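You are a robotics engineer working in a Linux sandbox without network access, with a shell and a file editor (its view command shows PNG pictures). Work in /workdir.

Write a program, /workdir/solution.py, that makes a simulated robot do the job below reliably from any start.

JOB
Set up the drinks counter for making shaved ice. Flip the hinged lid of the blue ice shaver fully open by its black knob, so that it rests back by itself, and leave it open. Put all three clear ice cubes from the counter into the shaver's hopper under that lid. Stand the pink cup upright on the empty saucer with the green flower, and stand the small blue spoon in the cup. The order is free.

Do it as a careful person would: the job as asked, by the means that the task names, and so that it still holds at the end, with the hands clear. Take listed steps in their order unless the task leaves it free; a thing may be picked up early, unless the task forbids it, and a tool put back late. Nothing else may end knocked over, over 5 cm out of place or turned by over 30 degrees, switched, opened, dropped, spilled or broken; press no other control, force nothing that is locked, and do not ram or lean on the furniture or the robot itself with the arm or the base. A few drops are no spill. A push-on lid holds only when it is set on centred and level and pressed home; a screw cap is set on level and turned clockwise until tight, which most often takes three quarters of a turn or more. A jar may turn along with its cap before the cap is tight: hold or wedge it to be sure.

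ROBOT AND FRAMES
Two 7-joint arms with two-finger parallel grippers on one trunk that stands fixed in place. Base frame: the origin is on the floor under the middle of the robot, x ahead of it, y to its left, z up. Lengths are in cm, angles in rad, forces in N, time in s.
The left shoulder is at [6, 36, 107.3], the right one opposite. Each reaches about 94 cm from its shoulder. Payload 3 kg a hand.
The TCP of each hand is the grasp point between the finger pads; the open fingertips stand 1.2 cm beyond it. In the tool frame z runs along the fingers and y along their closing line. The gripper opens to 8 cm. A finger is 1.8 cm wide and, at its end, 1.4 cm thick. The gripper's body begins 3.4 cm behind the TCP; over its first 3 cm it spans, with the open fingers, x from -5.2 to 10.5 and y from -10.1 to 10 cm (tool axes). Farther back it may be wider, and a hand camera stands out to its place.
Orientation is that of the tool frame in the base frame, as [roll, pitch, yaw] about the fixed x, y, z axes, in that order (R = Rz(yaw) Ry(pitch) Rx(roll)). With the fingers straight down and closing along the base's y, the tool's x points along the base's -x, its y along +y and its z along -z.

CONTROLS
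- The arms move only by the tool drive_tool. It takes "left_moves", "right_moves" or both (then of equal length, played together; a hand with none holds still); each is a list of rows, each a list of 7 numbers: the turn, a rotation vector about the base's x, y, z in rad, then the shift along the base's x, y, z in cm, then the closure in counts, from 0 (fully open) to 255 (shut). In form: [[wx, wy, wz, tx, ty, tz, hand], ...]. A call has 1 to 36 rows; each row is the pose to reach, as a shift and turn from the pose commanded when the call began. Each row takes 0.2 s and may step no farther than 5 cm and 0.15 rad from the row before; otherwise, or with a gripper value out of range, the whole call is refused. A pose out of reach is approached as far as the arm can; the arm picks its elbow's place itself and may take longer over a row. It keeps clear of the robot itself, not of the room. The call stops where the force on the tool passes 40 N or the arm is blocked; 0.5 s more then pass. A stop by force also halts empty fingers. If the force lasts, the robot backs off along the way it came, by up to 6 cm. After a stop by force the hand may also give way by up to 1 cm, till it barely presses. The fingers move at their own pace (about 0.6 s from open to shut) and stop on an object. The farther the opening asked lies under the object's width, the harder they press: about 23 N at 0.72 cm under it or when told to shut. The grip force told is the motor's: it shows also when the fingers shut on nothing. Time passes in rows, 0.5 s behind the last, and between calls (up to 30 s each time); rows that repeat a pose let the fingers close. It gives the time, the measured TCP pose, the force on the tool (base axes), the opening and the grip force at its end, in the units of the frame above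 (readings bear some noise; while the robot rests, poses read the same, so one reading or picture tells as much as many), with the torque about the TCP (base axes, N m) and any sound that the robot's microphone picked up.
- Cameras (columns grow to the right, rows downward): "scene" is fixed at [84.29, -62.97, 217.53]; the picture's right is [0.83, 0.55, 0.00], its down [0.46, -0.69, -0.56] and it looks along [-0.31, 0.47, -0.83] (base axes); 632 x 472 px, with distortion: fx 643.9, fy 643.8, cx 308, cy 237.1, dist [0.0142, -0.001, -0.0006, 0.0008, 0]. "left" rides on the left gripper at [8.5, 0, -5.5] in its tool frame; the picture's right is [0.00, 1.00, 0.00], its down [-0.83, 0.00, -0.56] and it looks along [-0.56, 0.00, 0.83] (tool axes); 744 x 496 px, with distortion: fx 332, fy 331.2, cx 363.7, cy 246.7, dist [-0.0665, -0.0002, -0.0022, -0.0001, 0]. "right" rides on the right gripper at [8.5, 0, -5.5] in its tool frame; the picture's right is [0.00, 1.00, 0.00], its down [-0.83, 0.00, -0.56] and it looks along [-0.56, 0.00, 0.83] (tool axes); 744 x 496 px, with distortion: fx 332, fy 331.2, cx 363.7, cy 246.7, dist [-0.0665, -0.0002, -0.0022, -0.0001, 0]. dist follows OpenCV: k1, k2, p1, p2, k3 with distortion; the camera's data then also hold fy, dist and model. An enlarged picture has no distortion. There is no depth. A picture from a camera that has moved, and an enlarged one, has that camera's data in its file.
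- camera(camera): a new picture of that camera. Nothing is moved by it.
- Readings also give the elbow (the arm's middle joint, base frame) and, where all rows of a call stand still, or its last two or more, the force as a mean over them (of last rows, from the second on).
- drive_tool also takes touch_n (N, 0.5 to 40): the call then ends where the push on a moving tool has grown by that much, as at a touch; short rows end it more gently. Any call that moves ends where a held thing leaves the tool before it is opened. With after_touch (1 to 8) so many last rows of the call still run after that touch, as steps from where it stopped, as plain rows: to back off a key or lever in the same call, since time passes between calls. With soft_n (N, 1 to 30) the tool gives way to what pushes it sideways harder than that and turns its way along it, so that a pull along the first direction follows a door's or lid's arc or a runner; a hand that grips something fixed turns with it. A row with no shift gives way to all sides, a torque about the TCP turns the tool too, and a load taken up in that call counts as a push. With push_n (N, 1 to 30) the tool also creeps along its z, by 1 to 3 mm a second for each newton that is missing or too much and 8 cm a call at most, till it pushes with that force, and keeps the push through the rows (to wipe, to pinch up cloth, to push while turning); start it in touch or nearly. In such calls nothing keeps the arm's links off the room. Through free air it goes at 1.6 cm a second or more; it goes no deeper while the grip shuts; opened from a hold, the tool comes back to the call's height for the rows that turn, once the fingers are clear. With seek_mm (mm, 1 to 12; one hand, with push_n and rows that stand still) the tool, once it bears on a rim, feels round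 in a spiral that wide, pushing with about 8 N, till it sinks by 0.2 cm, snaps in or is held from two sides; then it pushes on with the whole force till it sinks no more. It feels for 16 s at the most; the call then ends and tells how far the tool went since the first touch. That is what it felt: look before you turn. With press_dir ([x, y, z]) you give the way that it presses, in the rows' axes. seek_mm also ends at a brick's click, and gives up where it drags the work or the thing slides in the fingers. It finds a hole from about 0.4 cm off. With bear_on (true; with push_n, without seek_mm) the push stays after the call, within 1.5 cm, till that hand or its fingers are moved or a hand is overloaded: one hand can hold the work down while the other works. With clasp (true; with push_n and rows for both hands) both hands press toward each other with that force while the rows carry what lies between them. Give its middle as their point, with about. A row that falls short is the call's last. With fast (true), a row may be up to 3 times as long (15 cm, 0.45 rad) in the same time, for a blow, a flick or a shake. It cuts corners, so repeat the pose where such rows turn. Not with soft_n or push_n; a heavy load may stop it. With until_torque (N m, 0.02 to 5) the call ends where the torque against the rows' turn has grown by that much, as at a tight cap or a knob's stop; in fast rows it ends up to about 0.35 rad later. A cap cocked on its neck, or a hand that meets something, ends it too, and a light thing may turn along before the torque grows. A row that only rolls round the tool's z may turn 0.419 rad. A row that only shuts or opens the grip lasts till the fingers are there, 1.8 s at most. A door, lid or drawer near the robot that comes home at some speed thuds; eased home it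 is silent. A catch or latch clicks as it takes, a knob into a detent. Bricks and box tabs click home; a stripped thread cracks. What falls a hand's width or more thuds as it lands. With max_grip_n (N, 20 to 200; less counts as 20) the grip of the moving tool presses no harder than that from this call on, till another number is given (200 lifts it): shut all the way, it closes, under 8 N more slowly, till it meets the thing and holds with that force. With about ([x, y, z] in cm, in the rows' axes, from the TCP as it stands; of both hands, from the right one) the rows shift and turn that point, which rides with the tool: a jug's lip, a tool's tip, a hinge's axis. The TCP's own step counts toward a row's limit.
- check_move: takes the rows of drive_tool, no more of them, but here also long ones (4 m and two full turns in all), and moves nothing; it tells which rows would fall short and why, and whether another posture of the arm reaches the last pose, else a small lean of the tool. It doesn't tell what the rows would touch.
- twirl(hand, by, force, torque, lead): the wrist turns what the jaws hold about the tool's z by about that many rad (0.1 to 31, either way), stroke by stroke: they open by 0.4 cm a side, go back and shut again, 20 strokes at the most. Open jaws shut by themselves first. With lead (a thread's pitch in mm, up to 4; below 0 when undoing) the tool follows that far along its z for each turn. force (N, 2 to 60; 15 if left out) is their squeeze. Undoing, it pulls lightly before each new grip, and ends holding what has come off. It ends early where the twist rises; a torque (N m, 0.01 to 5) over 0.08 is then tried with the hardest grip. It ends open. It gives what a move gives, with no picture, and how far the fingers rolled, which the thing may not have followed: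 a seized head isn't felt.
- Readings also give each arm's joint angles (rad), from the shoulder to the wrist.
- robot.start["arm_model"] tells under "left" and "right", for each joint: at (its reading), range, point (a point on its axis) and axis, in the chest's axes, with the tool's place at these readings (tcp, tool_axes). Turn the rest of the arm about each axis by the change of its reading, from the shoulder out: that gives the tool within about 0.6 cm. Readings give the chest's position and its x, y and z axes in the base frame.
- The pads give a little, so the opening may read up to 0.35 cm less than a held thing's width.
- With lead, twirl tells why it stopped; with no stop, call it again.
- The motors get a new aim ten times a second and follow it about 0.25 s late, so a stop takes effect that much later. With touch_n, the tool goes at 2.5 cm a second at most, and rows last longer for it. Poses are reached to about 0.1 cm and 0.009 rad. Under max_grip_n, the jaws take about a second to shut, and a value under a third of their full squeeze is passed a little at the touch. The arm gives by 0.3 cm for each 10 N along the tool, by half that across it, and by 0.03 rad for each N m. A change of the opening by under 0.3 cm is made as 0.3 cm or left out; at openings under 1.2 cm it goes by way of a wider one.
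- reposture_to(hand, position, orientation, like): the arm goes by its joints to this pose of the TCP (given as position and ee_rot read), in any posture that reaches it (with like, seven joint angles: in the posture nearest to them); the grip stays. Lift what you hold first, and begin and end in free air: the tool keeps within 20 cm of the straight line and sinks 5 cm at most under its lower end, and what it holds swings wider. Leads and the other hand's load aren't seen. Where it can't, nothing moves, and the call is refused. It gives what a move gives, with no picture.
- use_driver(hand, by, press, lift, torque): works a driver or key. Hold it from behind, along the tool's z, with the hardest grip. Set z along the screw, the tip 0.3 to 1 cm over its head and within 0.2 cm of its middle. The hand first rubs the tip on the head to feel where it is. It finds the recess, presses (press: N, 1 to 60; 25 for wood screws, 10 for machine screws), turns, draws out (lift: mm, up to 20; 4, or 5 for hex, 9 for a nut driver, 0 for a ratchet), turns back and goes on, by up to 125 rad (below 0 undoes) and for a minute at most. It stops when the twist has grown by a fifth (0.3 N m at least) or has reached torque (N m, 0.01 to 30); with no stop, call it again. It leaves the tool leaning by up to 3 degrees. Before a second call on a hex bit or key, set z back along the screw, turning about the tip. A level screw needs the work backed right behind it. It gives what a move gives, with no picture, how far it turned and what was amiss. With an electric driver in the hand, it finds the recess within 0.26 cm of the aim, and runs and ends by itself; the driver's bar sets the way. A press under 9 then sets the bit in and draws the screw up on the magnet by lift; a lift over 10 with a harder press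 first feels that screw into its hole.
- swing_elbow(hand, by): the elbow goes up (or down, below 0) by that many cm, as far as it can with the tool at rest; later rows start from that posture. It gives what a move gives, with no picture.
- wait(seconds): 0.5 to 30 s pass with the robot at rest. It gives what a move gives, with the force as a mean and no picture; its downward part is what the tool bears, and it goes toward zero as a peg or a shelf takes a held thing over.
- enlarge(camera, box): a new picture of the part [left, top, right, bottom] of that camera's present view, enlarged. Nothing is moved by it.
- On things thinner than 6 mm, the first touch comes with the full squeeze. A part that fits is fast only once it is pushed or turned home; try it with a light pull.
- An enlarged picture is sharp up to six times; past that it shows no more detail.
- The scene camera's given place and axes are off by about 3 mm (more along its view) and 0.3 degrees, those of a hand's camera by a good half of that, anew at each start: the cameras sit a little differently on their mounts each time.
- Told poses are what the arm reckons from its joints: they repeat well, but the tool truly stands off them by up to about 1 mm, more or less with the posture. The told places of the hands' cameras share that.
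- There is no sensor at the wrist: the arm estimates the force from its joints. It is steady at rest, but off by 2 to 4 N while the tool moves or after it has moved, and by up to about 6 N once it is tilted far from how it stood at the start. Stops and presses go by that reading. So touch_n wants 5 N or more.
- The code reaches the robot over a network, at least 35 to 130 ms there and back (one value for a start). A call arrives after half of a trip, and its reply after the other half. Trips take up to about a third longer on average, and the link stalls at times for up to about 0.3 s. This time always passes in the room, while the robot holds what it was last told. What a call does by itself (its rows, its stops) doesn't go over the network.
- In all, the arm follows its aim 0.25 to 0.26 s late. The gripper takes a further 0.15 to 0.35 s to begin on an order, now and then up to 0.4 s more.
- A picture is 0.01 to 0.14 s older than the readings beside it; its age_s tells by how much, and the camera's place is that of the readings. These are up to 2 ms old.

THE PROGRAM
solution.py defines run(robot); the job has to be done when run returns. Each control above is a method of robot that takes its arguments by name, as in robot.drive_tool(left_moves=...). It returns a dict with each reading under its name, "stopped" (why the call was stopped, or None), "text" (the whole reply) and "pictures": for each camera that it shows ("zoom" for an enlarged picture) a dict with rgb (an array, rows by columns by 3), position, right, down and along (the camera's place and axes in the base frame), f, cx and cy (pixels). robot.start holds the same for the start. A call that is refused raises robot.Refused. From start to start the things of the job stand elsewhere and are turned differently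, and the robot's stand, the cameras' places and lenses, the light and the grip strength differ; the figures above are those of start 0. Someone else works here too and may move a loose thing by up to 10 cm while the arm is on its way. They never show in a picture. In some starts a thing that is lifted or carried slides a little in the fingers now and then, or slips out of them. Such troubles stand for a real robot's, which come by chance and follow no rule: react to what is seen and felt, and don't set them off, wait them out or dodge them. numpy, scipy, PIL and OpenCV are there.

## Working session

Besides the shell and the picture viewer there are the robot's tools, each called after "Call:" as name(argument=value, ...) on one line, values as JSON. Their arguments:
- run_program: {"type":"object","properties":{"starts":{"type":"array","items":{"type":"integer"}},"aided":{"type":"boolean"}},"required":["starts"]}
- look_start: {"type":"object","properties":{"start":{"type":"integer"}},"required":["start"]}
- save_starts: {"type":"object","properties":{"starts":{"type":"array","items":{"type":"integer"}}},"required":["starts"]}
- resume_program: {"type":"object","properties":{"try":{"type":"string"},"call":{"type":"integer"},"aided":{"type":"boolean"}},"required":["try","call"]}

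Start 0 reads:
t: 0.0
left_position: [38.88, 13.16, 143.12]
left_ee_rot: [-3.141, 0.0, -3.142]
left_contact_force: [0.0, 0.0, 0.0]
left_moment: [0.0, 0.0, 0.0]
left_grip_width: 8.01
left_grip_force: 0.1
left_joint angles: [0.401, -0.258, 0.152, 1.382, 0.044, 2.012, 0.567]
left_elbow: [5.42, 34.89, 139.91]
right_position: [35.58, -20.51, 146.3]
right_ee_rot: [-3.141, 0.0, 3.141]
right_contact_force: [0.0, 0.0, 0.0]
right_moment: [0.0, 0.0, 0.0]
right_grip_width: 8.01
right_grip_force: 0.1
right_joint angles: [0.182, -0.379, 0.182, 1.384, 0.08, 2.129, 0.393]
right_elbow: [1.59, -35.3, 139.71]
chest position: [0.01, 0.01, 107.31]
chest axes: [[1.0, 0.0, 0.0], [0.0, 1.0, 0.0], [0.0, 0.0, 1.0]]
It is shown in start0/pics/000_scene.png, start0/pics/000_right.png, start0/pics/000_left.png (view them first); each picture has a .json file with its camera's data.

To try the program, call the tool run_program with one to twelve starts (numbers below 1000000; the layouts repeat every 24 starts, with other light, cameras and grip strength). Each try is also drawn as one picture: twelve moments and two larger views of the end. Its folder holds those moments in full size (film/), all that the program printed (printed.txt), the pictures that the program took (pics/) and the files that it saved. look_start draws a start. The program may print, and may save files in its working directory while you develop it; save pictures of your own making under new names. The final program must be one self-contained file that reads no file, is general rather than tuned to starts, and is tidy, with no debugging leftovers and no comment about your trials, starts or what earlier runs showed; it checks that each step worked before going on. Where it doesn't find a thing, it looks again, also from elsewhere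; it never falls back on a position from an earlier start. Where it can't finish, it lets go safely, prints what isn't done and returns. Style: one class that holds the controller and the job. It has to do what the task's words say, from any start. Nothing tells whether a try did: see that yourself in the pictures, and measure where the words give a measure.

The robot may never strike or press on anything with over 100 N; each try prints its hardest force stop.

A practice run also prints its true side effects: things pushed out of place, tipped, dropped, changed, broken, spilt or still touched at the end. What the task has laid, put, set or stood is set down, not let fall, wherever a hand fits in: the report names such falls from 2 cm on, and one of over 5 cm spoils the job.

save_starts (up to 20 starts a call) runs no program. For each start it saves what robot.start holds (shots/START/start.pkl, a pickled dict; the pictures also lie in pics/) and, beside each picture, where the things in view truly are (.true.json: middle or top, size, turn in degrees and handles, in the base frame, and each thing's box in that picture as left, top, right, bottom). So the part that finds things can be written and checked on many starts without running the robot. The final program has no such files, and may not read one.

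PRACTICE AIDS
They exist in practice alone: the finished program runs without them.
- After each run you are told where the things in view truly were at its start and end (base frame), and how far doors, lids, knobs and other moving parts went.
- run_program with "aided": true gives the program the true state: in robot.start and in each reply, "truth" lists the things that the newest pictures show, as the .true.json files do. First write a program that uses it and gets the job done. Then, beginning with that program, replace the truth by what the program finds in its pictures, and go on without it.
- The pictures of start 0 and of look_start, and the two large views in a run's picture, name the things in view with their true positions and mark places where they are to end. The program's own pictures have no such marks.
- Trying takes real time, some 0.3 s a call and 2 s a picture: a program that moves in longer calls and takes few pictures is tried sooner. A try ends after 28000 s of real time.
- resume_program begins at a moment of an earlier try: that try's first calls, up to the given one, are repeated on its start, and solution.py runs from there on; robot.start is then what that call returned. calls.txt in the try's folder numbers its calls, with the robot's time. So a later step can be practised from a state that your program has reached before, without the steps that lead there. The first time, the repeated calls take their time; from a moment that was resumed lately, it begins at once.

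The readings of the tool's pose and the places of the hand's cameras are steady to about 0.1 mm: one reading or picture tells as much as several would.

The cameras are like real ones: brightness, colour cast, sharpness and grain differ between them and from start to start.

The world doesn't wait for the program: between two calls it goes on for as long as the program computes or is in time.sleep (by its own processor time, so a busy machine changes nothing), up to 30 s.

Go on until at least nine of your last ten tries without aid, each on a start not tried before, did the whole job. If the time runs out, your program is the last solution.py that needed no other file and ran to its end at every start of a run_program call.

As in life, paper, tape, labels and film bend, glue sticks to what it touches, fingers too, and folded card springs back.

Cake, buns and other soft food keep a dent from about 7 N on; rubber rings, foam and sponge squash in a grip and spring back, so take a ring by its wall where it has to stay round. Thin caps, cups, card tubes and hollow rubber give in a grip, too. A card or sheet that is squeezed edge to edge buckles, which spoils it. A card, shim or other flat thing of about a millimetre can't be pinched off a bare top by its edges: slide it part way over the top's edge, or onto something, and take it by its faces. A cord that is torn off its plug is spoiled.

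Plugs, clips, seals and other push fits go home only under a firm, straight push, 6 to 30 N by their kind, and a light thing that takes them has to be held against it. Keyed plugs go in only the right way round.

```bash
cd /workdir; ls -laR . | head -50; cat start0/pics/*.json; nproc; free -g; python3 -c "import cv2, scipy, numpy, sys; print(sys.version, cv2.__version__, scipy.__version__, numpy.__version__)"; pip list 2>/dev/null
```

```text
.:
total 16
drwxr-xr-x  4 agent agent 4096 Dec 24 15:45 .
drwxr-xr-x 22 root  root  4096 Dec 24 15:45 ..
drwxr-xr-x  2 agent agent 4096 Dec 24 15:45 pics
drwxr-xr-x  3 agent agent 4096 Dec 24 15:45 start0

./pics:
total 8
drwxr-xr-x 2 agent agent 4096 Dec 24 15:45 .
drwxr-xr-x 4 agent agent 4096 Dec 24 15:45 ..

./start0:
total 12
drwxr-xr-x 3 agent agent 4096 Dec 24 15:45 .
drwxr-xr-x 4 agent agent 4096 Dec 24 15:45 ..
drwxr-xr-x 2 agent agent 4096 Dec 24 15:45 pics

./start0/pics:
total 1416
drwxr-xr-x 2 agent agent   4096 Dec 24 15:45 .
drwxr-xr-x 3 agent agent   4096 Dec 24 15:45 ..
-rw-r--r-- 1 agent agent    269 Jan  1  1970 000_left.json
-rw-r--r-- 1 agent agent 509463 Jan  1  1970 000_left.png
-rw-r--r-- 1 agent agent    274 Jan  1  1970 000_right.json
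-rw-r--r-- 1 agent agent 490584 Jan  1  1970 000_right.png
-rw-r--r-- 1 agent agent    274 Jan  1  1970 000_scene.json
-rw-r--r-- 1 agent agent 425009 Jan  1  1970 000_scene.png
{"position": [30.39, 13.2, 148.65], "right": [0.0006, 1.0, 0.0], "down": [0.8265, -0.0004, 0.563], "along": [0.563, -0.0003, -0.8265], "f": 332.0, "cx": 363.7, "cy": 246.7, "fy": 331.2, "dist": [-0.0665, -0.0002, -0.0022, -0.0001, 0], "model": "radial", "age_s": 0.045}{"position": [27.03, -20.52, 151.79], "right": [0.0006, 1.0, 0.0008], "down": [0.8263, -0.001, 0.5633], "along": [0.5634, 0.0004, -0.8263], "f": 332.0, "cx": 363.7, "cy": 246.7, "fy": 331.2, "dist": [-0.0665, -0.0002, -0.0022, -0.0001, 0], "model": "radial", "age_s": 0.038}{"position": [84.29, -62.97, 217.53], "right": [0.8324, 0.5542, 0.0], "down": [0.4577, -0.6874, -0.5639], "along": [-0.3125, 0.4694, -0.8259], "f": 643.9, "cx": 308.0, "cy": 237.1, "fy": 643.8, "dist": [0.0142, -0.001, -0.0006, 0.0008, 0], "model": "radial", "age_s": 0.119}2
               total        used        free      shared  buff/cache   available
Mem:               3           0           3           0           0           3
Swap:              0           0           0
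3.13.15 (main, Aug  5 2026, 12:25:43) [GCC 15.3.0] 4.12.0 1.16.1 2.3.5
```

View /workdir/start0/pics/000_scene.png

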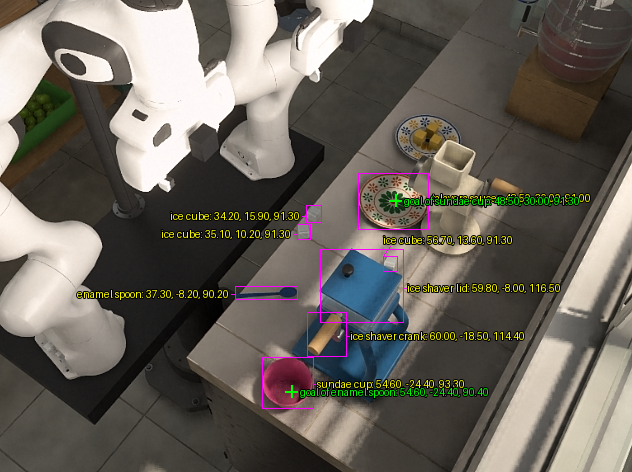

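View /workdir/start0/pics/000_right.png

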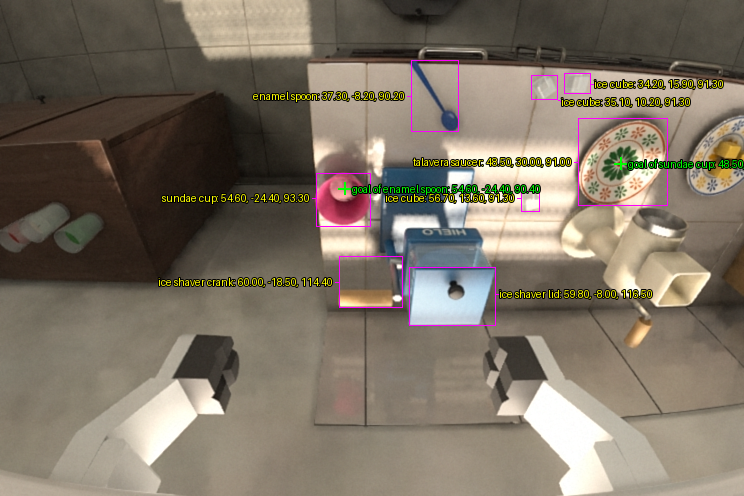

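View /workdir/start0/pics/000_left.png

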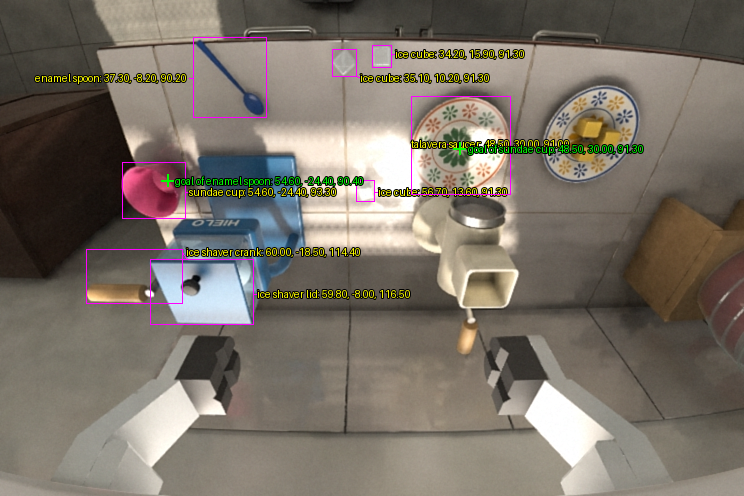

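Call:
save_starts(starts=[0,1,2,3,4,5,6,7,8,9,10,11,12,13,14,15,16,17,18,19])

```text
shots/0: start.pkl, pics/000_scene.true.json, pics/000_right.true.json, pics/000_left.true.json
shots/1: start.pkl, pics/000_scene.true.json, pics/000_right.true.json, pics/000_left.true.json
shots/2: start.pkl, pics/000_scene.true.json, pics/000_right.true.json, pics/000_left.true.json
shots/3: start.pkl, pics/000_scene.true.json, pics/000_right.true.json, pics/000_left.true.json
shots/4: start.pkl, pics/000_scene.true.json, pics/000_right.true.json, pics/000_left.true.json
shots/5: start.pkl, pics/000_scene.true.json, pics/000_right.true.json, pics/000_left.true.json
shots/6: start.pkl, pics/000_scene.true.json, pics/000_right.true.json, pics/000_left.true.json
shots/7: start.pkl, pics/000_scene.true.json, pics/000_right.true.json, pics/000_left.true.json
shots/8: start.pkl, pics/000_scene.true.json, pics/000_right.true.json, pics/000_left.true.json
shots/9: start.pkl, pics/000_scene.true.json, pics/000_right.true.json, pics/000_left.true.json
shots/10: start.pkl, pics/000_scene.true.json, pics/000_right.true.json, pics/000_left.true.json
shots/11: start.pkl, pics/000_scene.true.json, pics/000_right.true.json, pics/000_left.true.json
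shots/12: start.pkl, pics/000_scene.true.json, pics/000_right.true.json, pics/000_left.true.json
shots/13: start.pkl, pics/000_scene.true.json, pics/000_right.true.json, pics/000_left.true.json
shots/14: start.pkl, pics/000_scene.true.json, pics/000_right.true.json, pics/000_left.true.json
shots/15: start.pkl, pics/000_scene.true.json, pics/000_right.true.json, pics/000_left.true.json
shots/16: start.pkl, pics/000_scene.true.json, pics/000_right.true.json, pics/000_left.true.json
shots/17: start.pkl, pics/000_scene.true.json, pics/000_right.true.json, pics/000_left.true.json
shots/18: start.pkl, pics/000_scene.true.json, pics/000_right.true.json, pics/000_left.true.json
shots/19: start.pkl, pics/000_scene.true.json, pics/000_right.true.json, pics/000_left.true.json
```

```bash
cd /workdir; find shots | head -30; for f in shots/0/pics/*.true.json; do echo $f; cat $f; echo; done
```

```text
shots
shots/3
shots/3/start.pkl
shots/3/pics
shots/3/pics/000_scene.png
shots/3/pics/000_left.json
shots/3/pics/000_left.png
shots/3/pics/000_scene.json
shots/3/pics/000_scene.true.json
shots/3/pics/000_right.true.json
shots/3/pics/000_right.png
shots/3/pics/000_left.true.json
shots/3/pics/000_right.json
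shots/8
shots/8/start.pkl
shots/8/pics
shots/8/pics/000_scene.png
shots/8/pics/000_left.json
shots/8/pics/000_left.png
shots/8/pics/000_scene.json
shots/8/pics/000_scene.true.json
shots/8/pics/000_right.true.json
shots/8/pics/000_right.png
shots/8/pics/000_left.true.json
shots/8/pics/000_right.json
shots/5
shots/5/start.pkl
shots/5/pics
shots/5/pics/000_scene.png
shots/5/pics/000_left.json
shots/0/pics/000_left.true.json
{"time_s": 0.0, "things": [{"name": "ice shaver lid", "centre": [59.8, -8.0, 116.5], "handles": [[57.0, -8.0, 118.6]], "moves": "turns", "axis": [0.0, 1.0, 0.0], "pivot": [65.7, -8.0, 116.4], "now": -0.0, "shut_open": [0.0, 110.0], "box": [150, 259, 253, 324]}, {"name": "ice cube", "centre": [56.7, 13.6, 91.3], "size": [2.8, 2.8, 2.6], "yaw": 16.0, "tilt": 0, "foot_top_z": [90.0, 92.6], "box": [356, 180, 374, 201]}, {"name": "ice cube", "centre": [35.1, 10.2, 91.3], "size": [2.8, 2.8, 2.6], "yaw": 40.0, "tilt": 0, "foot_top_z": [90.0, 92.6], "box": [332, 49, 356, 76]}, {"name": "ice cube", "centre": [34.2, 15.9, 91.3], "size": [2.8, 2.8, 2.6], "yaw": 2.0, "tilt": 0, "foot_top_z": [90.0, 92.6], "box": [372, 45, 391, 67]}, {"name": "sundae cup", "centre": [54.6, -24.4, 93.3], "size": [10.0, 9.5, 6.6], "yaw": -172.0, "tilt": 0, "foot_top_z": [90.0, 96.6], "box": [122, 162, 185, 218]}, {"name": "talavera saucer", "centre": [48.5, 30.0, 91.0], "size": [17.0, 17.0, 2.0], "yaw": 112.0, "tilt": 0, "foot_top_z": [90.0, 92.0], "box": [411, 96, 510, 194]}, {"name": "enamel spoon", "centre": [37.3, -8.2, 90.2], "size": [14.1, 2.8, 0.4], "yaw": 38.0, "tilt": 0, "foot_top_z": [90.0, 90.4], "box": [193, 37, 266, 117]}, {"name": "sundae cup", "top": [54.6, -24.4, 90.4], "size": [4.6, 4.6], "yaw": -172.0}, {"name": "ice shaver crank", "centre": [60.0, -18.5, 114.4], "handles":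 [[60.0, -20.2, 116.5]], "moves": "turns", "axis": [0.0, 1.0, 0.0], "pivot": [60.0, -14.2, 108.0], "now": 0.0, "shut_open": [0.0, 360.0], "box": [86, 249, 182, 303]}]}
shots/0/pics/000_right.true.json
{"time_s": 0.0, "things": [{"name": "ice shaver lid", "centre": [59.8, -8.0, 116.5], "handles": [[57.0, -8.0, 118.6]], "moves": "turns", "axis": [0.0, 1.0, 0.0], "pivot": [65.7, -8.0, 116.4], "now": -0.0, "shut_open": [0.0, 110.0], "box": [409, 267, 495, 325]}, {"name": "ice cube", "centre": [56.7, 13.6, 91.3], "size": [2.8, 2.8, 2.6], "yaw": 16.0, "tilt": 0, "foot_top_z": [90.0, 92.6], "box": [521, 191, 539, 211]}, {"name": "ice cube", "centre": [35.1, 10.2, 91.3], "size": [2.8, 2.8, 2.6], "yaw": 40.0, "tilt": 0, "foot_top_z": [90.0, 92.6], "box": [531, 75, 557, 99]}, {"name": "ice cube", "centre": [34.2, 15.9, 91.3], "size": [2.8, 2.8, 2.6], "yaw": 2.0, "tilt": 0, "foot_top_z": [90.0, 92.6], "box": [564, 73, 590, 93]}, {"name": "sundae cup", "centre": [54.6, -24.4, 93.3], "size": [10.0, 9.5, 6.6], "yaw": -172.0, "tilt": 0, "foot_top_z": [90.0, 96.6], "box": [316, 173, 370, 226]}, {"name": "talavera saucer", "centre": [48.5, 30.0, 91.0], "size": [17.0, 17.0, 2.0], "yaw": 112.0, "tilt": 0, "foot_top_z": [90.0, 92.0], "box": [578, 118, 667, 205]}, {"name": "enamel spoon", "centre": [37.3, -8.2, 90.2], "size": [14.1, 2.8, 0.4], "yaw": 38.0, "tilt": 0, "foot_top_z": [90.0, 90.4], "box": [411, 60, 458, 131]}, {"name": "sundae cup", "top": [54.6, -24.4, 90.4], "size": [4.6, 4.6], "yaw": -172.0}, {"name": "ice shaver crank", "centre": [60.0, -18.5, 114.4], "handles": [[60.0, -20.2, 116.5]], "moves": "turns", "axis": [0.0, 1.0, 0.0], "pivot": [60.0, -14.2, 108.0], "now": 0.0, "shut_open": [0.0, 360.0], "box": [339, 256, 402, 307]}]}
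shots/0/pics/000_scene.true.json
{"time_s": 0.0, "things": [{"name": "ice shaver lid", "centre": [59.8, -8.0, 116.5], "handles": [[57.0, -8.0, 118.6]], "moves": "turns", "axis": [0.0, 1.0, 0.0], "pivot": [65.7, -8.0, 116.4], "now": -0.0, "shut_open": [0.0, 110.0], "box": [320, 249, 403, 322]}, {"name": "ice cube", "centre": [56.7, 13.6, 91.3], "size": [2.8, 2.8, 2.6], "yaw": 16.0, "tilt": 0, "foot_top_z": [90.0, 92.6], "box": [383, 256, 397, 271]}, {"name": "ice cube", "centre": [35.1, 10.2, 91.3], "size": [2.8, 2.8, 2.6], "yaw": 40.0, "tilt": 0, "foot_top_z": [90.0, 92.6], "box": [297, 224, 310, 239]}, {"name": "ice cube", "centre": [34.2, 15.9, 91.3], "size": [2.8, 2.8, 2.6], "yaw": 2.0, "tilt": 0, "foot_top_z": [90.0, 92.6], "box": [306, 205, 321, 222]}, {"name": "sundae cup", "centre": [54.6, -24.4, 93.3], "size": [10.0, 9.5, 6.6], "yaw": -172.0, "tilt": 0, "foot_top_z": [90.0, 96.6], "box": [262, 357, 313, 408]}, {"name": "talavera saucer", "centre": [48.5, 30.0, 91.0], "size": [17.0, 17.0, 2.0], "yaw": 112.0, "tilt": 0, "foot_top_z": [90.0, 92.0], "box": [358, 173, 428, 229]}, {"name": "enamel spoon", "centre": [37.3, -8.2, 90.2], "size": [14.1, 2.8, 0.4], "yaw": 38.0, "tilt": 0, "foot_top_z": [90.0, 90.4], "box": [235, 286, 297, 299]}, {"name": "sundae cup", "top": [54.6, -24.4, 90.4], "size": [4.6, 4.6], "yaw": -172.0}, {"name": "ice shaver crank", "centre": [60.0, -18.5, 114.4], "handles": [[60.0, -20.2, 116.5]], "moves": "turns", "axis": [0.0, 1.0, 0.0], "pivot": [60.0, -14.2, 108.0], "now": 0.0, "shut_open": [0.0, 360.0], "box": [307, 312, 346, 356]}]}
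```

Call:
save_starts(starts=[20,21,22,23])

```text
shots/20: start.pkl, pics/000_scene.true.json, pics/000_right.true.json, pics/000_left.true.json
shots/21: start.pkl, pics/000_scene.true.json, pics/000_right.true.json, pics/000_left.true.json
shots/22: start.pkl, pics/000_scene.true.json, pics/000_right.true.json, pics/000_left.true.json
shots/23: start.pkl, pics/000_scene.true.json, pics/000_right.true.json, pics/000_left.true.json
```

```bash
cd /workdir; cat > lsstarts.py <<'E'
import json,pickle,sys,glob,os
for s in sorted(int(x) for x in os.listdir('shots')):
    things={}
    for c in ['scene','left','right']:
        for t in json.load(open(f'shots/{s}/pics/000_{c}.true.json'))['things']:
            k=(t['name'],tuple(t.get('centre',t.get('top'))))
            things.setdefault(k,[t,''])[1]+=c[0]
    st=pickle.load(open(f'shots/{s}/start.pkl','rb'))
    print('==',s,st['left_position'],st['right_position'],st['chest position'] if 'chest position' in st else None, st['pictures']['scene']['position'])
    for k,(t,c) in sorted(things.items()):
        print('  ',c,{a:b for a,b in t.items() if a not in('box','moves','shut_open','foot_top_z')})
E
python3 lsstarts.py | head -150; python3 -c "
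import pickle
st=pickle.load(open('shots/0/start.pkl','rb'))
for k,v in st.items():
    if k=='pictures':
        for c,p in v.items(): print(c,{a:(b if a!='rgb' else b.shape) for a,b in p.items()})
    else: print(k,v)
"
```

```text
== 0 [38.88, 13.16, 143.12] [35.58, -20.51, 146.3] [0.01, 0.01, 107.31] [ 84.29 -62.97 217.53]
   slr {'name': 'enamel spoon', 'centre': [37.3, -8.2, 90.2], 'size': [14.1, 2.8, 0.4], 'yaw': 38.0, 'tilt': 0}
   slr {'name': 'ice cube', 'centre': [34.2, 15.9, 91.3], 'size': [2.8, 2.8, 2.6], 'yaw': 2.0, 'tilt': 0}
   slr {'name': 'ice cube', 'centre': [35.1, 10.2, 91.3], 'size': [2.8, 2.8, 2.6], 'yaw': 40.0, 'tilt': 0}
   slr {'name': 'ice cube', 'centre': [56.7, 13.6, 91.3], 'size': [2.8, 2.8, 2.6], 'yaw': 16.0, 'tilt': 0}
   slr {'name': 'ice shaver crank', 'centre': [60.0, -18.5, 114.4], 'handles': [[60.0, -20.2, 116.5]], 'axis': [0.0, 1.0, 0.0], 'pivot': [60.0, -14.2, 108.0], 'now': 0.0}
   slr {'name': 'ice shaver lid', 'centre': [59.8, -8.0, 116.5], 'handles': [[57.0, -8.0, 118.6]], 'axis': [0.0, 1.0, 0.0], 'pivot': [65.7, -8.0, 116.4], 'now': -0.0}
   slr {'name': 'sundae cup', 'top': [54.6, -24.4, 90.4], 'size': [4.6, 4.6], 'yaw': -172.0}
   slr {'name': 'sundae cup', 'centre': [54.6, -24.4, 93.3], 'size': [10.0, 9.5, 6.6], 'yaw': -172.0, 'tilt': 0}
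   slr {'name': 'talavera saucer', 'centre': [48.5, 30.0, 91.0], 'size': [17.0, 17.0, 2.0], 'yaw': 112.0, 'tilt': 0}
== 1 [38.25, 15.06, 143.99] [38.84, -13.38, 140.6] [0.01, -0.0, 107.29] [  5.94  91.27 201.1 ]
   slr {'name': 'enamel spoon', 'centre': [44.7, 3.4, 90.2], 'size': [14.1, 2.8, 0.4], 'yaw': -50.0, 'tilt': 0}
   slr {'name': 'ice cube', 'centre': [39.8, 15.8, 91.3], 'size': [2.8, 2.8, 2.6], 'yaw': 167.0, 'tilt': 0}
   slr {'name': 'ice cube', 'centre': [60.2, 17.4, 91.3], 'size': [2.8, 2.8, 2.6], 'yaw': 169.0, 'tilt': 0}
   slr {'name': 'ice cube', 'centre': [85.1, 14.1, 91.3], 'size': [2.8, 2.8, 2.6], 'yaw': -109.0, 'tilt': 0}
   slr {'name': 'ice shaver crank', 'centre': [74.7, -13.5, 114.4], 'handles': [[74.7, -15.2, 116.5]], 'axis': [0.0, 1.0, 0.0], 'pivot': [74.7, -9.2, 108.0], 'now': -0.0}
   slr {'name': 'ice shaver hopper', 'top': [74.7, -3.0, 110.4], 'size': [9.6, 9.6], 'yaw': -90.0}
   slr {'name': 'ice shaver lid', 'centre': [74.5, -3.0, 116.5], 'handles': [[71.7, -3.0, 118.6]], 'axis': [0.0, 1.0, 0.0], 'pivot': [80.4, -3.0, 116.4], 'now': -0.0}
   slr {'name': 'sundae cup', 'top': [40.7, -17.5, 90.4], 'size': [4.6, 4.6], 'yaw': 25.0}
   slr {'name': 'sundae cup', 'centre': [40.7, -17.5, 93.3], 'size': [10.0, 9.5, 6.6], 'yaw': 25.0, 'tilt': 0}
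   slr {'name': 'talavera saucer', 'centre': [44.8, 27.9, 91.0], 'size': [17.0, 17.0, 2.0], 'yaw': 176.0, 'tilt': 0}
== 2 [36.67, 18.47, 145.55] [31.99, -10.22, 144.24] [-0.0, -0.02, 107.29] [ 46.47 -52.69 191.75]
   slr {'name': 'enamel spoon', 'centre': [49.9, -3.9, 90.2], 'size': [14.1, 2.8, 0.4], 'yaw': 70.0, 'tilt': 0}
   slr {'name': 'ice cube', 'centre': [37.0, 2.2, 91.3], 'size': [2.8, 2.8, 2.6], 'yaw': -101.0, 'tilt': 0}
   slr {'name': 'ice cube', 'centre': [56.5, 32.9, 91.3], 'size': [2.8, 2.8, 2.6], 'yaw': -123.0, 'tilt': 0}
   slr {'name': 'ice cube', 'centre': [66.5, 19.6, 91.3], 'size': [2.8, 2.8, 2.6], 'yaw': 33.0, 'tilt': 0}
   slr {'name': 'ice shaver hopper', 'top': [69.7, -8.0, 110.4], 'size': [9.6, 9.6], 'yaw': -90.0}
   slr {'name': 'ice shaver lid', 'centre': [69.5, -8.0, 116.5], 'handles': [[66.7, -8.0, 118.6]], 'axis': [0.0, 1.0, 0.0], 'pivot': [75.4, -8.0, 116.4], 'now': -0.0}
   slr {'name': 'sundae cup', 'top': [38.6, -23.7, 90.4], 'size': [4.6, 4.6], 'yaw': -171.0}
   slr {'name': 'sundae cup', 'centre': [38.6, -23.7, 93.3], 'size': [10.0, 9.5, 6.6], 'yaw': -171.0, 'tilt': 0}
   slr {'name': 'talavera saucer', 'centre': [43.7, 27.3, 91.0], 'size': [17.0, 17.0, 2.0], 'yaw': 7.0, 'tilt': 0}
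== 3 [48.05, 21.99, 138.13] [38.73, -13.57, 141.21] [-0.0, -0.01, 107.31] [ 61.37 -53.23 182.55]
   slr {'name': 'enamel spoon', 'centre': [38.0, -8.2, 90.2], 'size': [14.1, 2.8, 0.4], 'yaw': -160.0, 'tilt': 0}
   slr {'name': 'ice cube', 'centre': [38.3, 2.4, 91.3], 'size': [2.8, 2.8, 2.6], 'yaw': 173.0, 'tilt': 0}
   slr {'name': 'ice cube', 'centre': [64.8, 12.4, 91.3], 'size': [2.8, 2.8, 2.6], 'yaw': 14.0, 'tilt': 0}
   slr {'name': 'ice cube', 'centre': [69.6, 20.2, 91.3], 'size': [2.8, 2.8, 2.6], 'yaw': -85.0, 'tilt': 0}
   slr {'name': 'ice shaver crank', 'centre': [74.3, -13.5, 114.4], 'handles': [[74.3, -15.1, 116.5]], 'axis': [0.0, 1.0, 0.0], 'pivot': [74.3, -9.2, 108.0], 'now': -0.0}
   slr {'name': 'ice shaver hopper', 'top': [74.3, -3.0, 110.4], 'size': [9.6, 9.6], 'yaw': -90.0}
   slr {'name': 'ice shaver lid', 'centre': [74.1, -3.0, 116.5], 'handles': [[71.3, -3.0, 118.6]], 'axis': [0.0, 1.0, 0.0], 'pivot': [80.0, -3.0, 116.4], 'now': -0.0}
   slr {'name': 'sundae cup', 'top': [55.6, -4.5, 90.4], 'size': [4.6, 4.6], 'yaw': 69.0}
   slr {'name': 'sundae cup', 'centre': [55.6, -4.5, 93.3], 'size': [10.0, 9.5, 6.6], 'yaw': 69.0, 'tilt': 0}
   slr {'name': 'talavera saucer', 'centre': [44.3, 24.0, 91.0], 'size': [17.0, 17.0, 2.0], 'yaw': -101.0, 'tilt': 0}
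== 4 [31.08, 12.55, 144.92] [36.93, -17.91, 145.57] [0.0, 0.01, 107.32] [ 56.16 -58.77 184.69]
   slr {'name': 'enamel spoon', 'centre': [41.4, -0.2, 90.2], 'size': [14.1, 2.8, 0.4], 'yaw': -124.0, 'tilt': 0}
   slr {'name': 'ice cube', 'centre': [51.3, -2.8, 91.3], 'size': [2.8, 2.8, 2.6], 'yaw': 20.0, 'tilt': 0}
   slr {'name': 'ice cube', 'centre': [52.2, 9.0, 91.3], 'size': [2.8, 2.8, 2.6], 'yaw': -105.0, 'tilt': 0}
   slr {'name': 'ice cube', 'centre': [81.4, 9.0, 91.3], 'size': [2.8, 2.8, 2.6], 'yaw': -17.0, 'tilt': 0}
   slr {'name': 'ice shaver crank', 'centre': [65.0, -18.5, 114.4], 'handles': [[65.0, -20.2, 116.5]], 'axis': [0.0, 1.0, 0.0], 'pivot': [65.0, -14.2, 108.0], 'now': 0.0}
   slr {'name': 'ice shaver hopper', 'top': [65.0, -8.0, 110.4], 'size': [9.6, 9.6], 'yaw': -90.0}
   slr {'name': 'ice shaver lid', 'centre': [64.8, -8.0, 116.5], 'handles': [[62.0, -8.0, 118.6]], 'axis': [0.0, 1.0, 0.0], 'pivot': [70.7, -8.0, 116.4], 'now': -0.0}
   slr {'name': 'sundae cup', 'top': [42.9, -23.8, 90.4], 'size': [4.6, 4.6], 'yaw': 132.0}
   slr {'name': 'sundae cup', 'centre': [42.9, -23.8, 93.3], 'size': [10.0, 9.5, 6.6], 'yaw': 132.0, 'tilt': 0}
   slr {'name': 'talavera saucer', 'centre': [53.5, 30.0, 91.0], 'size': [17.0, 17.0, 2.0], 'yaw': 112.0, 'tilt': 0}
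== 5 [44.92, 18.18, 139.3] [35.14, -21.14, 147.0] [-0.01, 0.0, 107.29] [ 70.27  59.74 179.25]
   slr {'name': 'enamel spoon', 'centre': [38.2, 4.2, 90.2], 'size': [14.1, 2.8, 0.4], 'yaw': 166.0, 'tilt': 0}
   slr {'name': 'ice cube', 'centre': [50.3, -0.7, 91.3], 'size': [2.8, 2.8, 2.6], 'yaw': 26.0, 'tilt': 0}
   slr {'name': 'ice cube', 'centre': [58.9, 3.4, 91.3], 'size': [2.8, 2.8, 2.6], 'yaw': 64.0, 'tilt': 0}
   slr {'name': 'ice cube', 'centre': [63.0, 12.5, 91.3], 'size': [2.8, 2.8, 2.6], 'yaw': 85.0, 'tilt': 0}
   slr {'name': 'ice shaver crank', 'centre': [55.0, -23.5, 114.4], 'handles': [[55.0, -25.2, 116.5]], 'axis': [0.0, 1.0, 0.0], 'pivot': [55.0, -19.2, 108.0], 'now': 0.0}
   slr {'name': 'ice shaver hopper', 'top': [55.0, -13.0, 110.4], 'size': [9.6, 9.6], 'yaw': -90.0}
   slr {'name': 'ice shaver lid', 'centre': [54.8, -13.0, 116.5], 'handles': [[52.0, -13.0, 118.6]], 'axis': [0.0, 1.0, 0.0], 'pivot': [60.7, -13.0, 116.4], 'now': -0.0}
   slr {'name': 'rotary grater', 'centre': [57.5, 25.0, 102.7], 'size': [14.0, 17.0, 25.5], 'yaw': -90.0, 'tilt': 0}
   slr {'name': 'rotary grater crank', 'centre': [65.9, 25.0, 110.9], 'handles': [[67.4, 25.0, 113.0]], 'axis': [-1.0, 0.0, 0.0], 'pivot': [62.2, 25.0, 105.5], 'now': 0.0}
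   slr {'name': 'sundae cup', 'top': [32.3, -25.1, 90.4], 'size': [4.6, 4.6], 'yaw': -4.0}
   slr {'name': 'sundae cup', 'centre': [32.3, -25.1, 93.3], 'size': [10.0, 9.5, 6.6], 'yaw': -4.0, 'tilt': 0}
   slr {'name': 'talavera saucer', 'centre': [43.5, 25.0, 91.0], 'size': [17.0, 17.0, 2.0], 'yaw': 112.0, 'tilt': 0}
== 6 [39.42, 11.47, 141.11] [36.99, -17.97, 143.51] [-0.01, 0.0, 107.28] [-10.09 -84.06 180.74]
   slr {'name': 'enamel spoon', 'centre': [43.4, -13.7, 90.2], 'size': [14.1, 2.8, 0.4], 'yaw': -177.0, 'tilt': 0}
   slr {'name': 'ice cube', 'centre': [48.1, 6.7, 91.3], 'size': [2.8, 2.8, 2.6], 'yaw': -63.0, 'tilt': 0}
   slr {'name': 'ice cube', 'centre': [53.6, 15.6, 91.3], 'size': [2.8, 2.8, 2.6], 'yaw': -176.0, 'tilt': 0}
   slr {'name': 'ice cube', 'centre': [65.2, 13.7, 91.3], 'size': [2.8, 2.8, 2.6], 'yaw': 141.0, 'tilt': 0}
   slr {'name': 'ice shaver crank', 'centre': [65.0, -18.5, 114.4], 'handles': [[65.0, -20.2, 116.5]], 'axis': [0.0, 1.0, 0.0], 'pivot': [65.0, -14.2, 108.0], 'now': 0.0}
   slr {'name': 'ice shaver lid', 'centre': [64.8, -8.0, 116.5], 'handles': [[62.0, -8.0, 118.6]], 'axis': [0.0, 1.0, 0.0], 'pivot': [70.7, -8.0, 116.4], 'now': -0.0}
   slr {'name': 'sundae cup', 'top': [57.7, -23.6, 90.4], 'size': [4.6, 4.6], 'yaw': 89.0}
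   slr {'name': 'sundae cup', 'centre': [57.7, -23.6, 93.3], 'size': [10.0, 9.5, 6.6], 'yaw': 89.0, 'tilt': 0}
   slr {'name': 'talavera saucer', 'centre': [53.5, 30.0, 91.0], 'size': [17.0, 17.0, 2.0], 'yaw': 112.0, 'tilt': 0}
== 7 [31.84, 10.63, 144.22] [41.16, -25.66, 138.56] [-0.01, 0.01, 107.29] [ 44.51  94.67 209.76]
   slr {'name': 'enamel spoon', 'centre': [37.1, -9.5, 90.2], 'size': [14.1, 2.8, 0.4], 'yaw': -7.0, 'tilt': 0}
   slr {'name': 'ice cube', 'centre': [37.4, 6.8, 91.3], 'size': [2.8, 2.8, 2.6], 'yaw': -127.0, 'tilt': 0}
   slr {'name': 'ice cube', 'centre': [45.3, 13.3, 91.3], 'size': [2.8, 2.8, 2.6], 'yaw': -72.0, 'tilt': 0}
   slr {'name': 'ice cube', 'centre': [64.3, 7.3, 91.3], 'size': [2.8, 2.8, 2.6], 'yaw': -89.0, 'tilt': 0}
   slr {'name': 'ice shaver crank', 'centre': [60.0, -18.5, 114.4], 'handles': [[60.0, -20.2, 116.5]], 'axis': [0.0, 1.0, 0.0], 'pivot': [60.0, -14.2, 108.0], 'now': 0.0}
   slr {'name': 'ice shaver hopper', 'top': [60.0, -8.0, 110.4], 'size': [9.6, 9.6], 'yaw': -90.0}
   slr {'name': 'ice shaver lid', 'centre': [59.8, -8.0, 116.5], 'handles': [[57.0, -8.0, 118.6]], 'axis': [0.0, 1.0, 0.0], 'pivot': [65.7, -8.0, 116.4], 'now': -0.0}
   slr {'name': 'sundae cup', 'top': [48.0, -25.1, 90.4], 'size': [4.6, 4.6], 'yaw': -18.0}
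   slr {'name': 'sundae cup', 'centre': [48.0, -25.1, 93.3], 'size': [10.0, 9.5, 6.6], 'yaw': -18.0, 'tilt': 0}
   slr {'name': 'talavera saucer', 'centre': [41.5, 29.1, 91.0], 'size': [17.0, 17.0, 2.0], 'yaw': 165.0, 'tilt': 0}
== 8 [44.34, 19.65, 139.46] [37.26, -17.23, 142.67] [0.01, -0.0, 107.28] [ 61.56 -53.59 191.99]
   slr {'name': 'enamel spoon', 'centre': [65.3, -20.0, 90.2], 'size': [14.1, 2.8, 0.4], 'yaw': -130.0, 'tilt': 0}
   slr {'name': 'ice cube', 'centre': [40.8, 16.5, 91.3], 'size': [2.8, 2.8, 2.6], 'yaw': -68.0, 'tilt': 0}
   slr {'name': 'ice cube', 'centre': [53.9, 6.4, 91.3], 'size': [2.8, 2.8, 2.6], 'yaw': 178.0, 'tilt': 0}
   slr {'name': 'ice cube', 'centre': [78.8, 23.8, 91.3], 'size': [2.8, 2.8, 2.6], 'yaw': 36.0, 'tilt': 0}
   slr {'name': 'ice shaver crank', 'centre': [68.6, -13.5, 114.4], 'handles': [[68.6, -15.2, 116.5]], 'axis': [0.0, 1.0, 0.0], 'pivot': [68.6, -9.2, 108.0], 'now': -0.0}
   slr {'name': 'ice shaver lid', 'centre': [68.4, -3.0, 116.5], 'handles': [[65.6, -3.0, 118.6]], 'axis': [0.0, 1.0, 0.0], 'pivot': [74.3, -3.0, 116.4], 'now': -0.0}
   slr {'name': 'sundae cup', 'top': [52.1, -18.4, 90.4], 'size': [4.6, 4.6], 'yaw': -85.0}
   slr {'name': 'sundae cup', 'centre': [52.1, -18.4, 93.3], 'size': [10.0, 9.5, 6.6], 'yaw': -85.0, 'tilt': 0}
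   slr {'name': 'talavera saucer', 'centre': [47.4, 33.0, 91.0], 'size': [17.0, 17.0, 2.0], 'yaw': -120.0, 'tilt': 0}
== 9 [50.23, 21.1, 135.64] [44.3, -19.79, 142.08] [0.02, -0.01, 107.3] [ 62.86 -51.42 186.57]
   slr {'name': 'enamel spoon', 'centre': [40.2, -6.1, 90.2], 'size': [14.1, 2.8, 0.4], 'yaw': -169.0, 'tilt': 0}
   slr {'name': 'ice cube', 'centre': [43.4, 15.1, 91.3], 'size': [2.8, 2.8, 2.6], 'yaw': -28.0, 'tilt': 0}
   slr {'name': 'ice cube', 'centre': [45.7, 7.5, 91.3], 'size': [2.8, 2.8, 2.6], 'yaw': -114.0, 'tilt': 0}
   slr {'name': 'ice cube', 'centre': [60.6, 14.0, 91.3], 'size': [2.8, 2.8, 2.6], 'yaw': 126.0, 'tilt': 0}
   slr {'name': 'ice shaver crank', 'centre': [60.0, -18.5, 114.4], 'handles': [[60.0, -20.2, 116.5]], 'axis': [0.0, 1.0, 0.0], 'pivot': [60.0, -14.2, 108.0], 'now': 0.0}
   slr {'name': 'ice shaver hopper', 'top': [60.0, -8.0, 110.4], 'size': [9.6, 9.6], 'yaw': -90.0}
   slr {'name': 'ice shaver lid', 'centre': [59.8, -8.0, 116.5], 'handles': [[57.0, -8.0, 118.6]], 'axis': [0.0, 1.0, 0.0], 'pivot': [65.7, -8.0, 116.4], 'now': -0.0}
   slr {'name': 'rotary grater', 'centre': [62.5, 30.0, 102.7], 'size': [14.0, 17.0, 25.5], 'yaw': -90.0, 'tilt': 0}
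   slr {'name': 'rotary grater crank', 'centre': [70.9, 30.0, 110.9], 'handles': [[72.4, 30.0, 113.0]], 'axis': [-1.0, 0.0, 0.0], 'pivot': [67.2, 30.0, 105.5], 'now': 0.0}
   slr {'name': 'sundae cup', 'top': [41.5, -22.8, 90.4], 'size': [4.6, 4.6], 'yaw': 70.0}
   slr {'name': 'sundae cup', 'centre': [41.5, -22.8, 93.3], 'size': [10.0, 9.5, 6.6], 'yaw': 70.0, 'tilt': 0}
   slr {'name': 'talavera saucer', 'centre': [48.5, 30.0, 91.0], 'size': [17.0, 17.0, 2.0], 'yaw': 112.0, 'tilt': 0}
== 10 [45.62, 16.51, 137.83] [40.22, -27.09, 145.32] [0.0, -0.01, 107.29] [ 72.92  51.08 188.99]
   slr {'name': 'enamel spoon', 'centre': [36.2, -17.8, 90.2], 'size': [14.1, 2.8, 0.4], 'yaw': 68.0, 'tilt': 0}
   slr {'name': 'ice cube', 'centre': [37.2, 2.7, 91.3], 'size': [2.8, 2.8, 2.6], 'yaw': 44.0, 'tilt': 0}
   slr {'name': 'ice cube', 'centre': [57.8, 8.5, 91.3], 'size': [2.8, 2.8, 2.6], 'yaw': -88.0, 'tilt': 0}
   slr {'name': 'ice cube', 'centre': [70.2, 9.0, 91.3], 'size': [2.8, 2.8, 2.6], 'yaw': -111.0, 'tilt': 0}
   slr {'name': 'ice shaver crank', 'centre': [60.0, -23.5, 114.4], 'handles': [[60.0, -25.2, 116.5]], 'axis': [0.0, 1.0, 0.0], 'pivot': [60.0, -19.2, 108.0], 'now': 0.0}
   slr {'name': 'ice shaver lid', 'centre': [59.8, -13.0, 116.5], 'handles': [[57.0, -13.0, 118.6]], 'axis': [0.0, 1.0, 0.0], 'pivot': [65.7, -13.0, 116.4], 'now': -0.0}
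   slr {'name': 'rotary grater', 'centre': [62.5, 25.0, 102.7], 'size': [14.0, 17.0, 25.5], 'yaw': -90.0, 'tilt': 0}
   slr {'name': 'rotary grater crank', 'centre': [70.9, 25.0, 110.9], 'handles': [[72.4, 25.0, 113.0]], 'axis': [-1.0, 0.0, 0.0], 'pivot': [67.2, 25.0, 105.5], 'now': 0.0}
   slr {'name': 'sundae cup', 'top': [47.0, -31.2, 90.4], 'size': [4.6, 4.6], 'yaw': -172.0}
   slr {'name': 'sundae cup', 'centre': [47.0, -31.2, 93.3], 'size': [10.0, 9.5, 6.6], 'yaw': -172.0, 'tilt': 0}
   slr {'name': 'talavera saucer', 'centre': [40.1, 22.3, 91.0], 'size': [17.0, 17.0, 2.0], 'yaw': -151.0, 'tilt': 0}
== 11 [40.41, 7.2, 139.13] [38.88, -29.04, 143.21] [0.01, 0.0, 107.29] [ 57.07 -73.16 170.73]
   slr {'name': 'enamel spoon', 'centre': [42.3, -15.9, 90.2], 'size': [14.1, 2.8, 0.4], 'yaw': 6.0, 'tilt': 0}
   slr {'name': 'ice cube', 'centre': [45.9, -1.8, 91.3], 'size': [2.8, 2.8, 2.6], 'yaw': -141.0, 'tilt': 0}
   slr {'name': 'ice cube', 'centre': [50.2, -10.5, 91.3], 'size': [2.8, 2.8, 2.6], 'yaw': 34.0, 'tilt': 0}
   slr {'name': 'ice cube', 'centre': [54.9, 6.8, 91.3], 'size': [2.8, 2.8, 2.6], 'yaw': 110.0, 'tilt': 0}
   slr {'name': 'ice shaver crank', 'centre': [65.0, -23.5, 114.4], 'handles': [[65.0, -25.2, 116.5]], 'axis': [0.0, 1.0, 0.0], 'pivot': [65.0, -19.2, 108.0], 'now': 0.0}
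   slr {'name': 'ice shaver hopper', 'top': [65.0, -13.0, 110.4], 'size': [9.6, 9.6], 'yaw': -90.0}
   slr {'name': 'ice shaver lid', 'centre': [64.8, -13.0, 116.5], 'handles': [[62.0, -13.0, 118.6]], 'axis': [0.0, 1.0, 0.0], 'pivot': [70.7, -13.0, 116.4], 'now': -0.0}
   slr {'name': 'sundae cup', 'top': [46.5, -26.8, 90.4], 'size': [4.6, 4.6], 'yaw': 155.0}
   slr {'name': 'sundae cup', 'centre': [46.5, -26.8, 93.3], 'size': [10.0, 9.5, 6.6], 'yaw': 155.0, 'tilt': 0}
   slr {'name': 'talavera saucer', 'centre': [47.9, 21.4, 91.0], 'size': [17.0, 17.0, 2.0], 'yaw': -6.0, 'tilt': 0}
== 12 [38.2, 15.03, 143.29] [42.24, -23.85, 143.28] [-0.0, 0.01, 107.3] [ -6.79  95.26 183.86]
   slr {'name': 'enamel spoon', 'centre': [46.4, -9.5, 90.2], 'size': [14.1, 2.8, 0.4], 'yaw': -119.0, 'tilt': 0}
   slr {'name': 'ice cube', 'centre': [48.0, 9.3, 91.3], 'size': [2.8, 2.8, 2.6], 'yaw': -67.0, 'tilt': 0}
   slr {'name': 'ice cube', 'centre': [61.1, 13.2, 91.3], 'size': [2.8, 2.8, 2.6], 'yaw': -48.0, 'tilt': 0}
   slr {'name': 'ice cube', 'centre': [74.8, 15.7, 91.3], 'size': [2.8, 2.8, 2.6], 'yaw': 180.0, 'tilt': 0}
   slr {'name': 'ice shaver crank', 'centre': [70.0, -18.5, 114.4], 'handles': [[70.0, -20.2, 116.5]], 'axis': [0.0, 1.0, 0.0], 'pivot': [70.0, -14.2, 108.0], 'now': 0.0}
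   slr {'name': 'ice shaver hopper', 'top': [70.0, -8.0, 110.4], 'size': [9.6, 9.6], 'yaw': -90.0}
   slr {'name': 'ice shaver lid', 'centre': [69.8, -8.0, 116.5], 'handles': [[67.0, -8.0, 118.6]], 'axis': [0.0, 1.0, 0.0], 'pivot': [75.7, -8.0, 116.4], 'now': -0.0}
   slr {'name': 'sundae cup', 'top': [49.0, -25.1, 90.4], 'size': [4.6, 4.6], 'yaw': -138.0}
   slr {'name': 'sundae cup', 'centre': [49.0, -25.1, 93.3], 'size': [10.0, 9.5, 6.6], 'yaw': -138.0, 'tilt': 0}
   slr {'name': 'talavera saucer', 'centre': [51.8, 29.7, 91.0], 'size': [17.0, 17.0, 2.0], 'yaw': 173.0, 'tilt': 0}
== 13 [30.03, 15.03, 148.36] [46.78, -12.85, 135.66] [0.0, 0.01, 107.3] [ 12.38  69.62 181.85]
   slr {'name': 'enamel spoon', 'centre': [30.4, -1.4, 90.2], 'size': [14.1, 2.8, 0.4], 'yaw': 60.0, 'tilt': 0}
   slr {'name': 'ice cube', 'centre': [31.9, 13.9, 91.3], 'size': [2.8, 2.8, 2.6], 'yaw': 125.0, 'tilt': 0}
   slr {'name': 'ice cube', 'centre': [51.8, 18.5, 91.3], 'size': [2.8, 2.8, 2.6], 'yaw': -13.0, 'tilt': 0}
   slr {'name': 'ice cube', 'centre': [53.2, 9.4, 91.3], 'size': [2.8, 2.8, 2.6], 'yaw': -102.0, 'tilt': 0}
   slr {'name': 'ice shaver', 'centre': [55.0, -3.0, 103.0], 'size': [18.0, 20.0, 26.0], 'yaw': -90.0, 'tilt': 0}
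stopped None
text t: 0.0
left_position: [38.88, 13.16, 143.12]
left_ee_rot: [-3.141, 0.0, -3.142]
left_contact_force: [0.0, 0.0, 0.0]
left_moment: [0.0, 0.0, 0.0]
left_grip_width: 8.01
left_grip_force: 0.1
left_joint angles: [0.401, -0.258, 0.152, 1.382, 0.044, 2.012, 0.567]
left_elbow: [5.42, 34.89, 139.91]
right_position: [35.58, -20.51, 146.3]
right_ee_rot: [-3.141, 0.0, 3.141]
right_contact_force: [0.0, 0.0, 0.0]
right_moment: [0.0, 0.0, 0.0]
right_grip_width: 8.01
right_grip_force: 0.1
right_joint angles: [0.182, -0.379, 0.182, 1.384, 0.08, 2.129, 0.393]
right_elbow: [1.59, -35.3, 139.71]
chest position: [0.01, 0.01, 107.31]
chest axes: [[1.0, 0.0, 0.0], [0.0, 1.0, 0.0], [0.0, 0.0, 1.0]]
t 0.0
left_position [38.88, 13.16, 143.12]
left_ee_rot [-3.141, 0.0, -3.142]
left_contact_force [0.0, 0.0, 0.0]
left_moment [0.0, 0.0, 0.0]
left_grip_width 8.01
left_grip_force 0.1
left_joint angles [0.401, -0.258, 0.152, 1.382, 0.044, 2.012, 0.567]
left_elbow [5.42, 34.89, 139.91]
right_position [35.58, -20.51, 146.3]
right_ee_rot [-3.141, 0.0, 3.141]
right_contact_force [0.0, 0.0, 0.0]
right_moment [0.0, 0.0, 0.0]
right_grip_width 8.01
right_grip_force 0.1
right_joint angles [0.182, -0.379, 0.182, 1.384, 0.08, 2.129, 0.393]
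right_elbow [1.59, -35.3, 139.71]
chest position [0.01, 0.01, 107.31]
chest axes [[1.0, 0.0, 0.0], [0.0, 1.0, 0.0], [0.0, 0.0, 1.0]]
scene {'position': array([ 84.29, -62.97, 217.53]), 'right': array([0.8324, 0.5542, 0.    ]), 'down': array([ 0.4577, -0.6874, -0.5639]), 'along': array([-0.3125,  0.4694, -0.8259]), 'f': 643.9, 'cx': 308.0, 'cy': 237.1, 'fy': 643.8, 'dist': array([ 0.0142, -0.001 , -0.0006,  0.0008,  0.    ]), 'model': 'radial', 'age_s': 0.119, 'rgb': (472, 632, 3)}
right {'position': array([ 27.03, -20.52, 151.79]), 'right': array([6.e-04, 1.e+00, 8.e-04]), 'down': array([ 0.8263, -0.001 ,  0.5633]), 'along': array([ 5.634e-01,  4.000e-04, -8.263e-01]), 'f': 332.0, 'cx': 363.7, 'cy': 246.7, 'fy': 331.2, 'dist': array([-0.0665, -0.0002, -0.0022, -0.0001,  0.    ]), 'model': 'radial', 'age_s': 0.038, 'rgb': (496, 744, 3)}
left {'position': array([ 30.39,  13.2 , 148.65]), 'right': array([6.e-04, 1.e+00, 0.e+00]), 'down': array([ 8.265e-01, -4.000e-04,  5.630e-01]), 'along': array([ 5.630e-01, -3.000e-04, -8.265e-01]), 'f': 332.0, 'cx': 363.7, 'cy': 246.7, 'fy': 331.2, 'dist': array([-0.0665, -0.0002, -0.0022, -0.0001,  0.    ]), 'model': 'radial', 'age_s': 0.045, 'rgb': (496, 744, 3)}
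arm_model {'left': {'at': [0.40073, -0.25779, 0.15219, 1.38317, 0.04294, 2.01324, 0.56653], 'range': [[-2.86234, 2.86234], [-1.72788, 1.72788], [-2.86234, 2.86234], [0.10472, 3.03687], [-2.86234, 2.86234], [-0.57596, 3.12414], [-3.64774, 2.07694]], 'point': [[6.0, 36.0, 0.0], [6.0, 36.0, 0.0], [-1.42, 39.14, 30.56], [5.35, 34.92, 32.63], [31.47, 17.89, 56.52], [31.47, 17.89, 56.52], [38.9, 13.17, 45.82]], 'axis': [[0.0, 0.0, -1.0], [0.3901, 0.9208, 0.0], [0.2348, -0.0995, -0.9669], [0.5206, 0.8529, 0.0387], [-0.7627, 0.4849, -0.428], [0.5366, 0.8438, -0.0002], [0.0002, 0.0001, 1.0]], 'slides': [False, False, False, False, False, False, False], 'tcp': [38.89, 13.17, 35.82], 'tool_axes': [[-1.0, -0.0001, 0.0002], [-0.0001, 1.0, -0.0001], [-0.0002, -0.0001, -1.0]]}, 'right': {'at': [0.18099, -0.37926, 0.18204, 1.38387, 0.08011, 2.12983, 0.3927], 'range': [[-2.86234, 2.86234], [-1.72788, 1.72788], [-2.86234, 2.86234], [0.10472, 3.03687], [-2.86234, 2.86234], [-0.57596, 3.12414], [-3.64774, 2.07694]], 'point': [[6.0, -36.0, 0.0], [6.0, -36.0, 0.0], [-5.51, -38.11, 29.35], [1.63, -35.28, 32.36], [27.43, -23.9, 59.7], [27.43, -23.9, 59.7], [35.56, -20.52, 49.0]], 'axis': [[0.0, 0.0, 1.0], [-0.1801, 0.9837, 0.0], [-0.3643, -0.0667, 0.9289], [-0.3425, 0.9371, -0.067], [0.7832, 0.3242, 0.5305], [-0.3829, 0.9238, 0.0008], [-0.0001, 0.0008, -1.0]], 'slides': [False, False, False, False, False, False, False], 'tcp': [35.56, -20.51, 39.0], 'tool_axes': [[-1.0, -0.0003, 0.0001], [-0.0003, 1.0, 0.0008], [-0.0001, 0.0008, -1.0]]}}
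```

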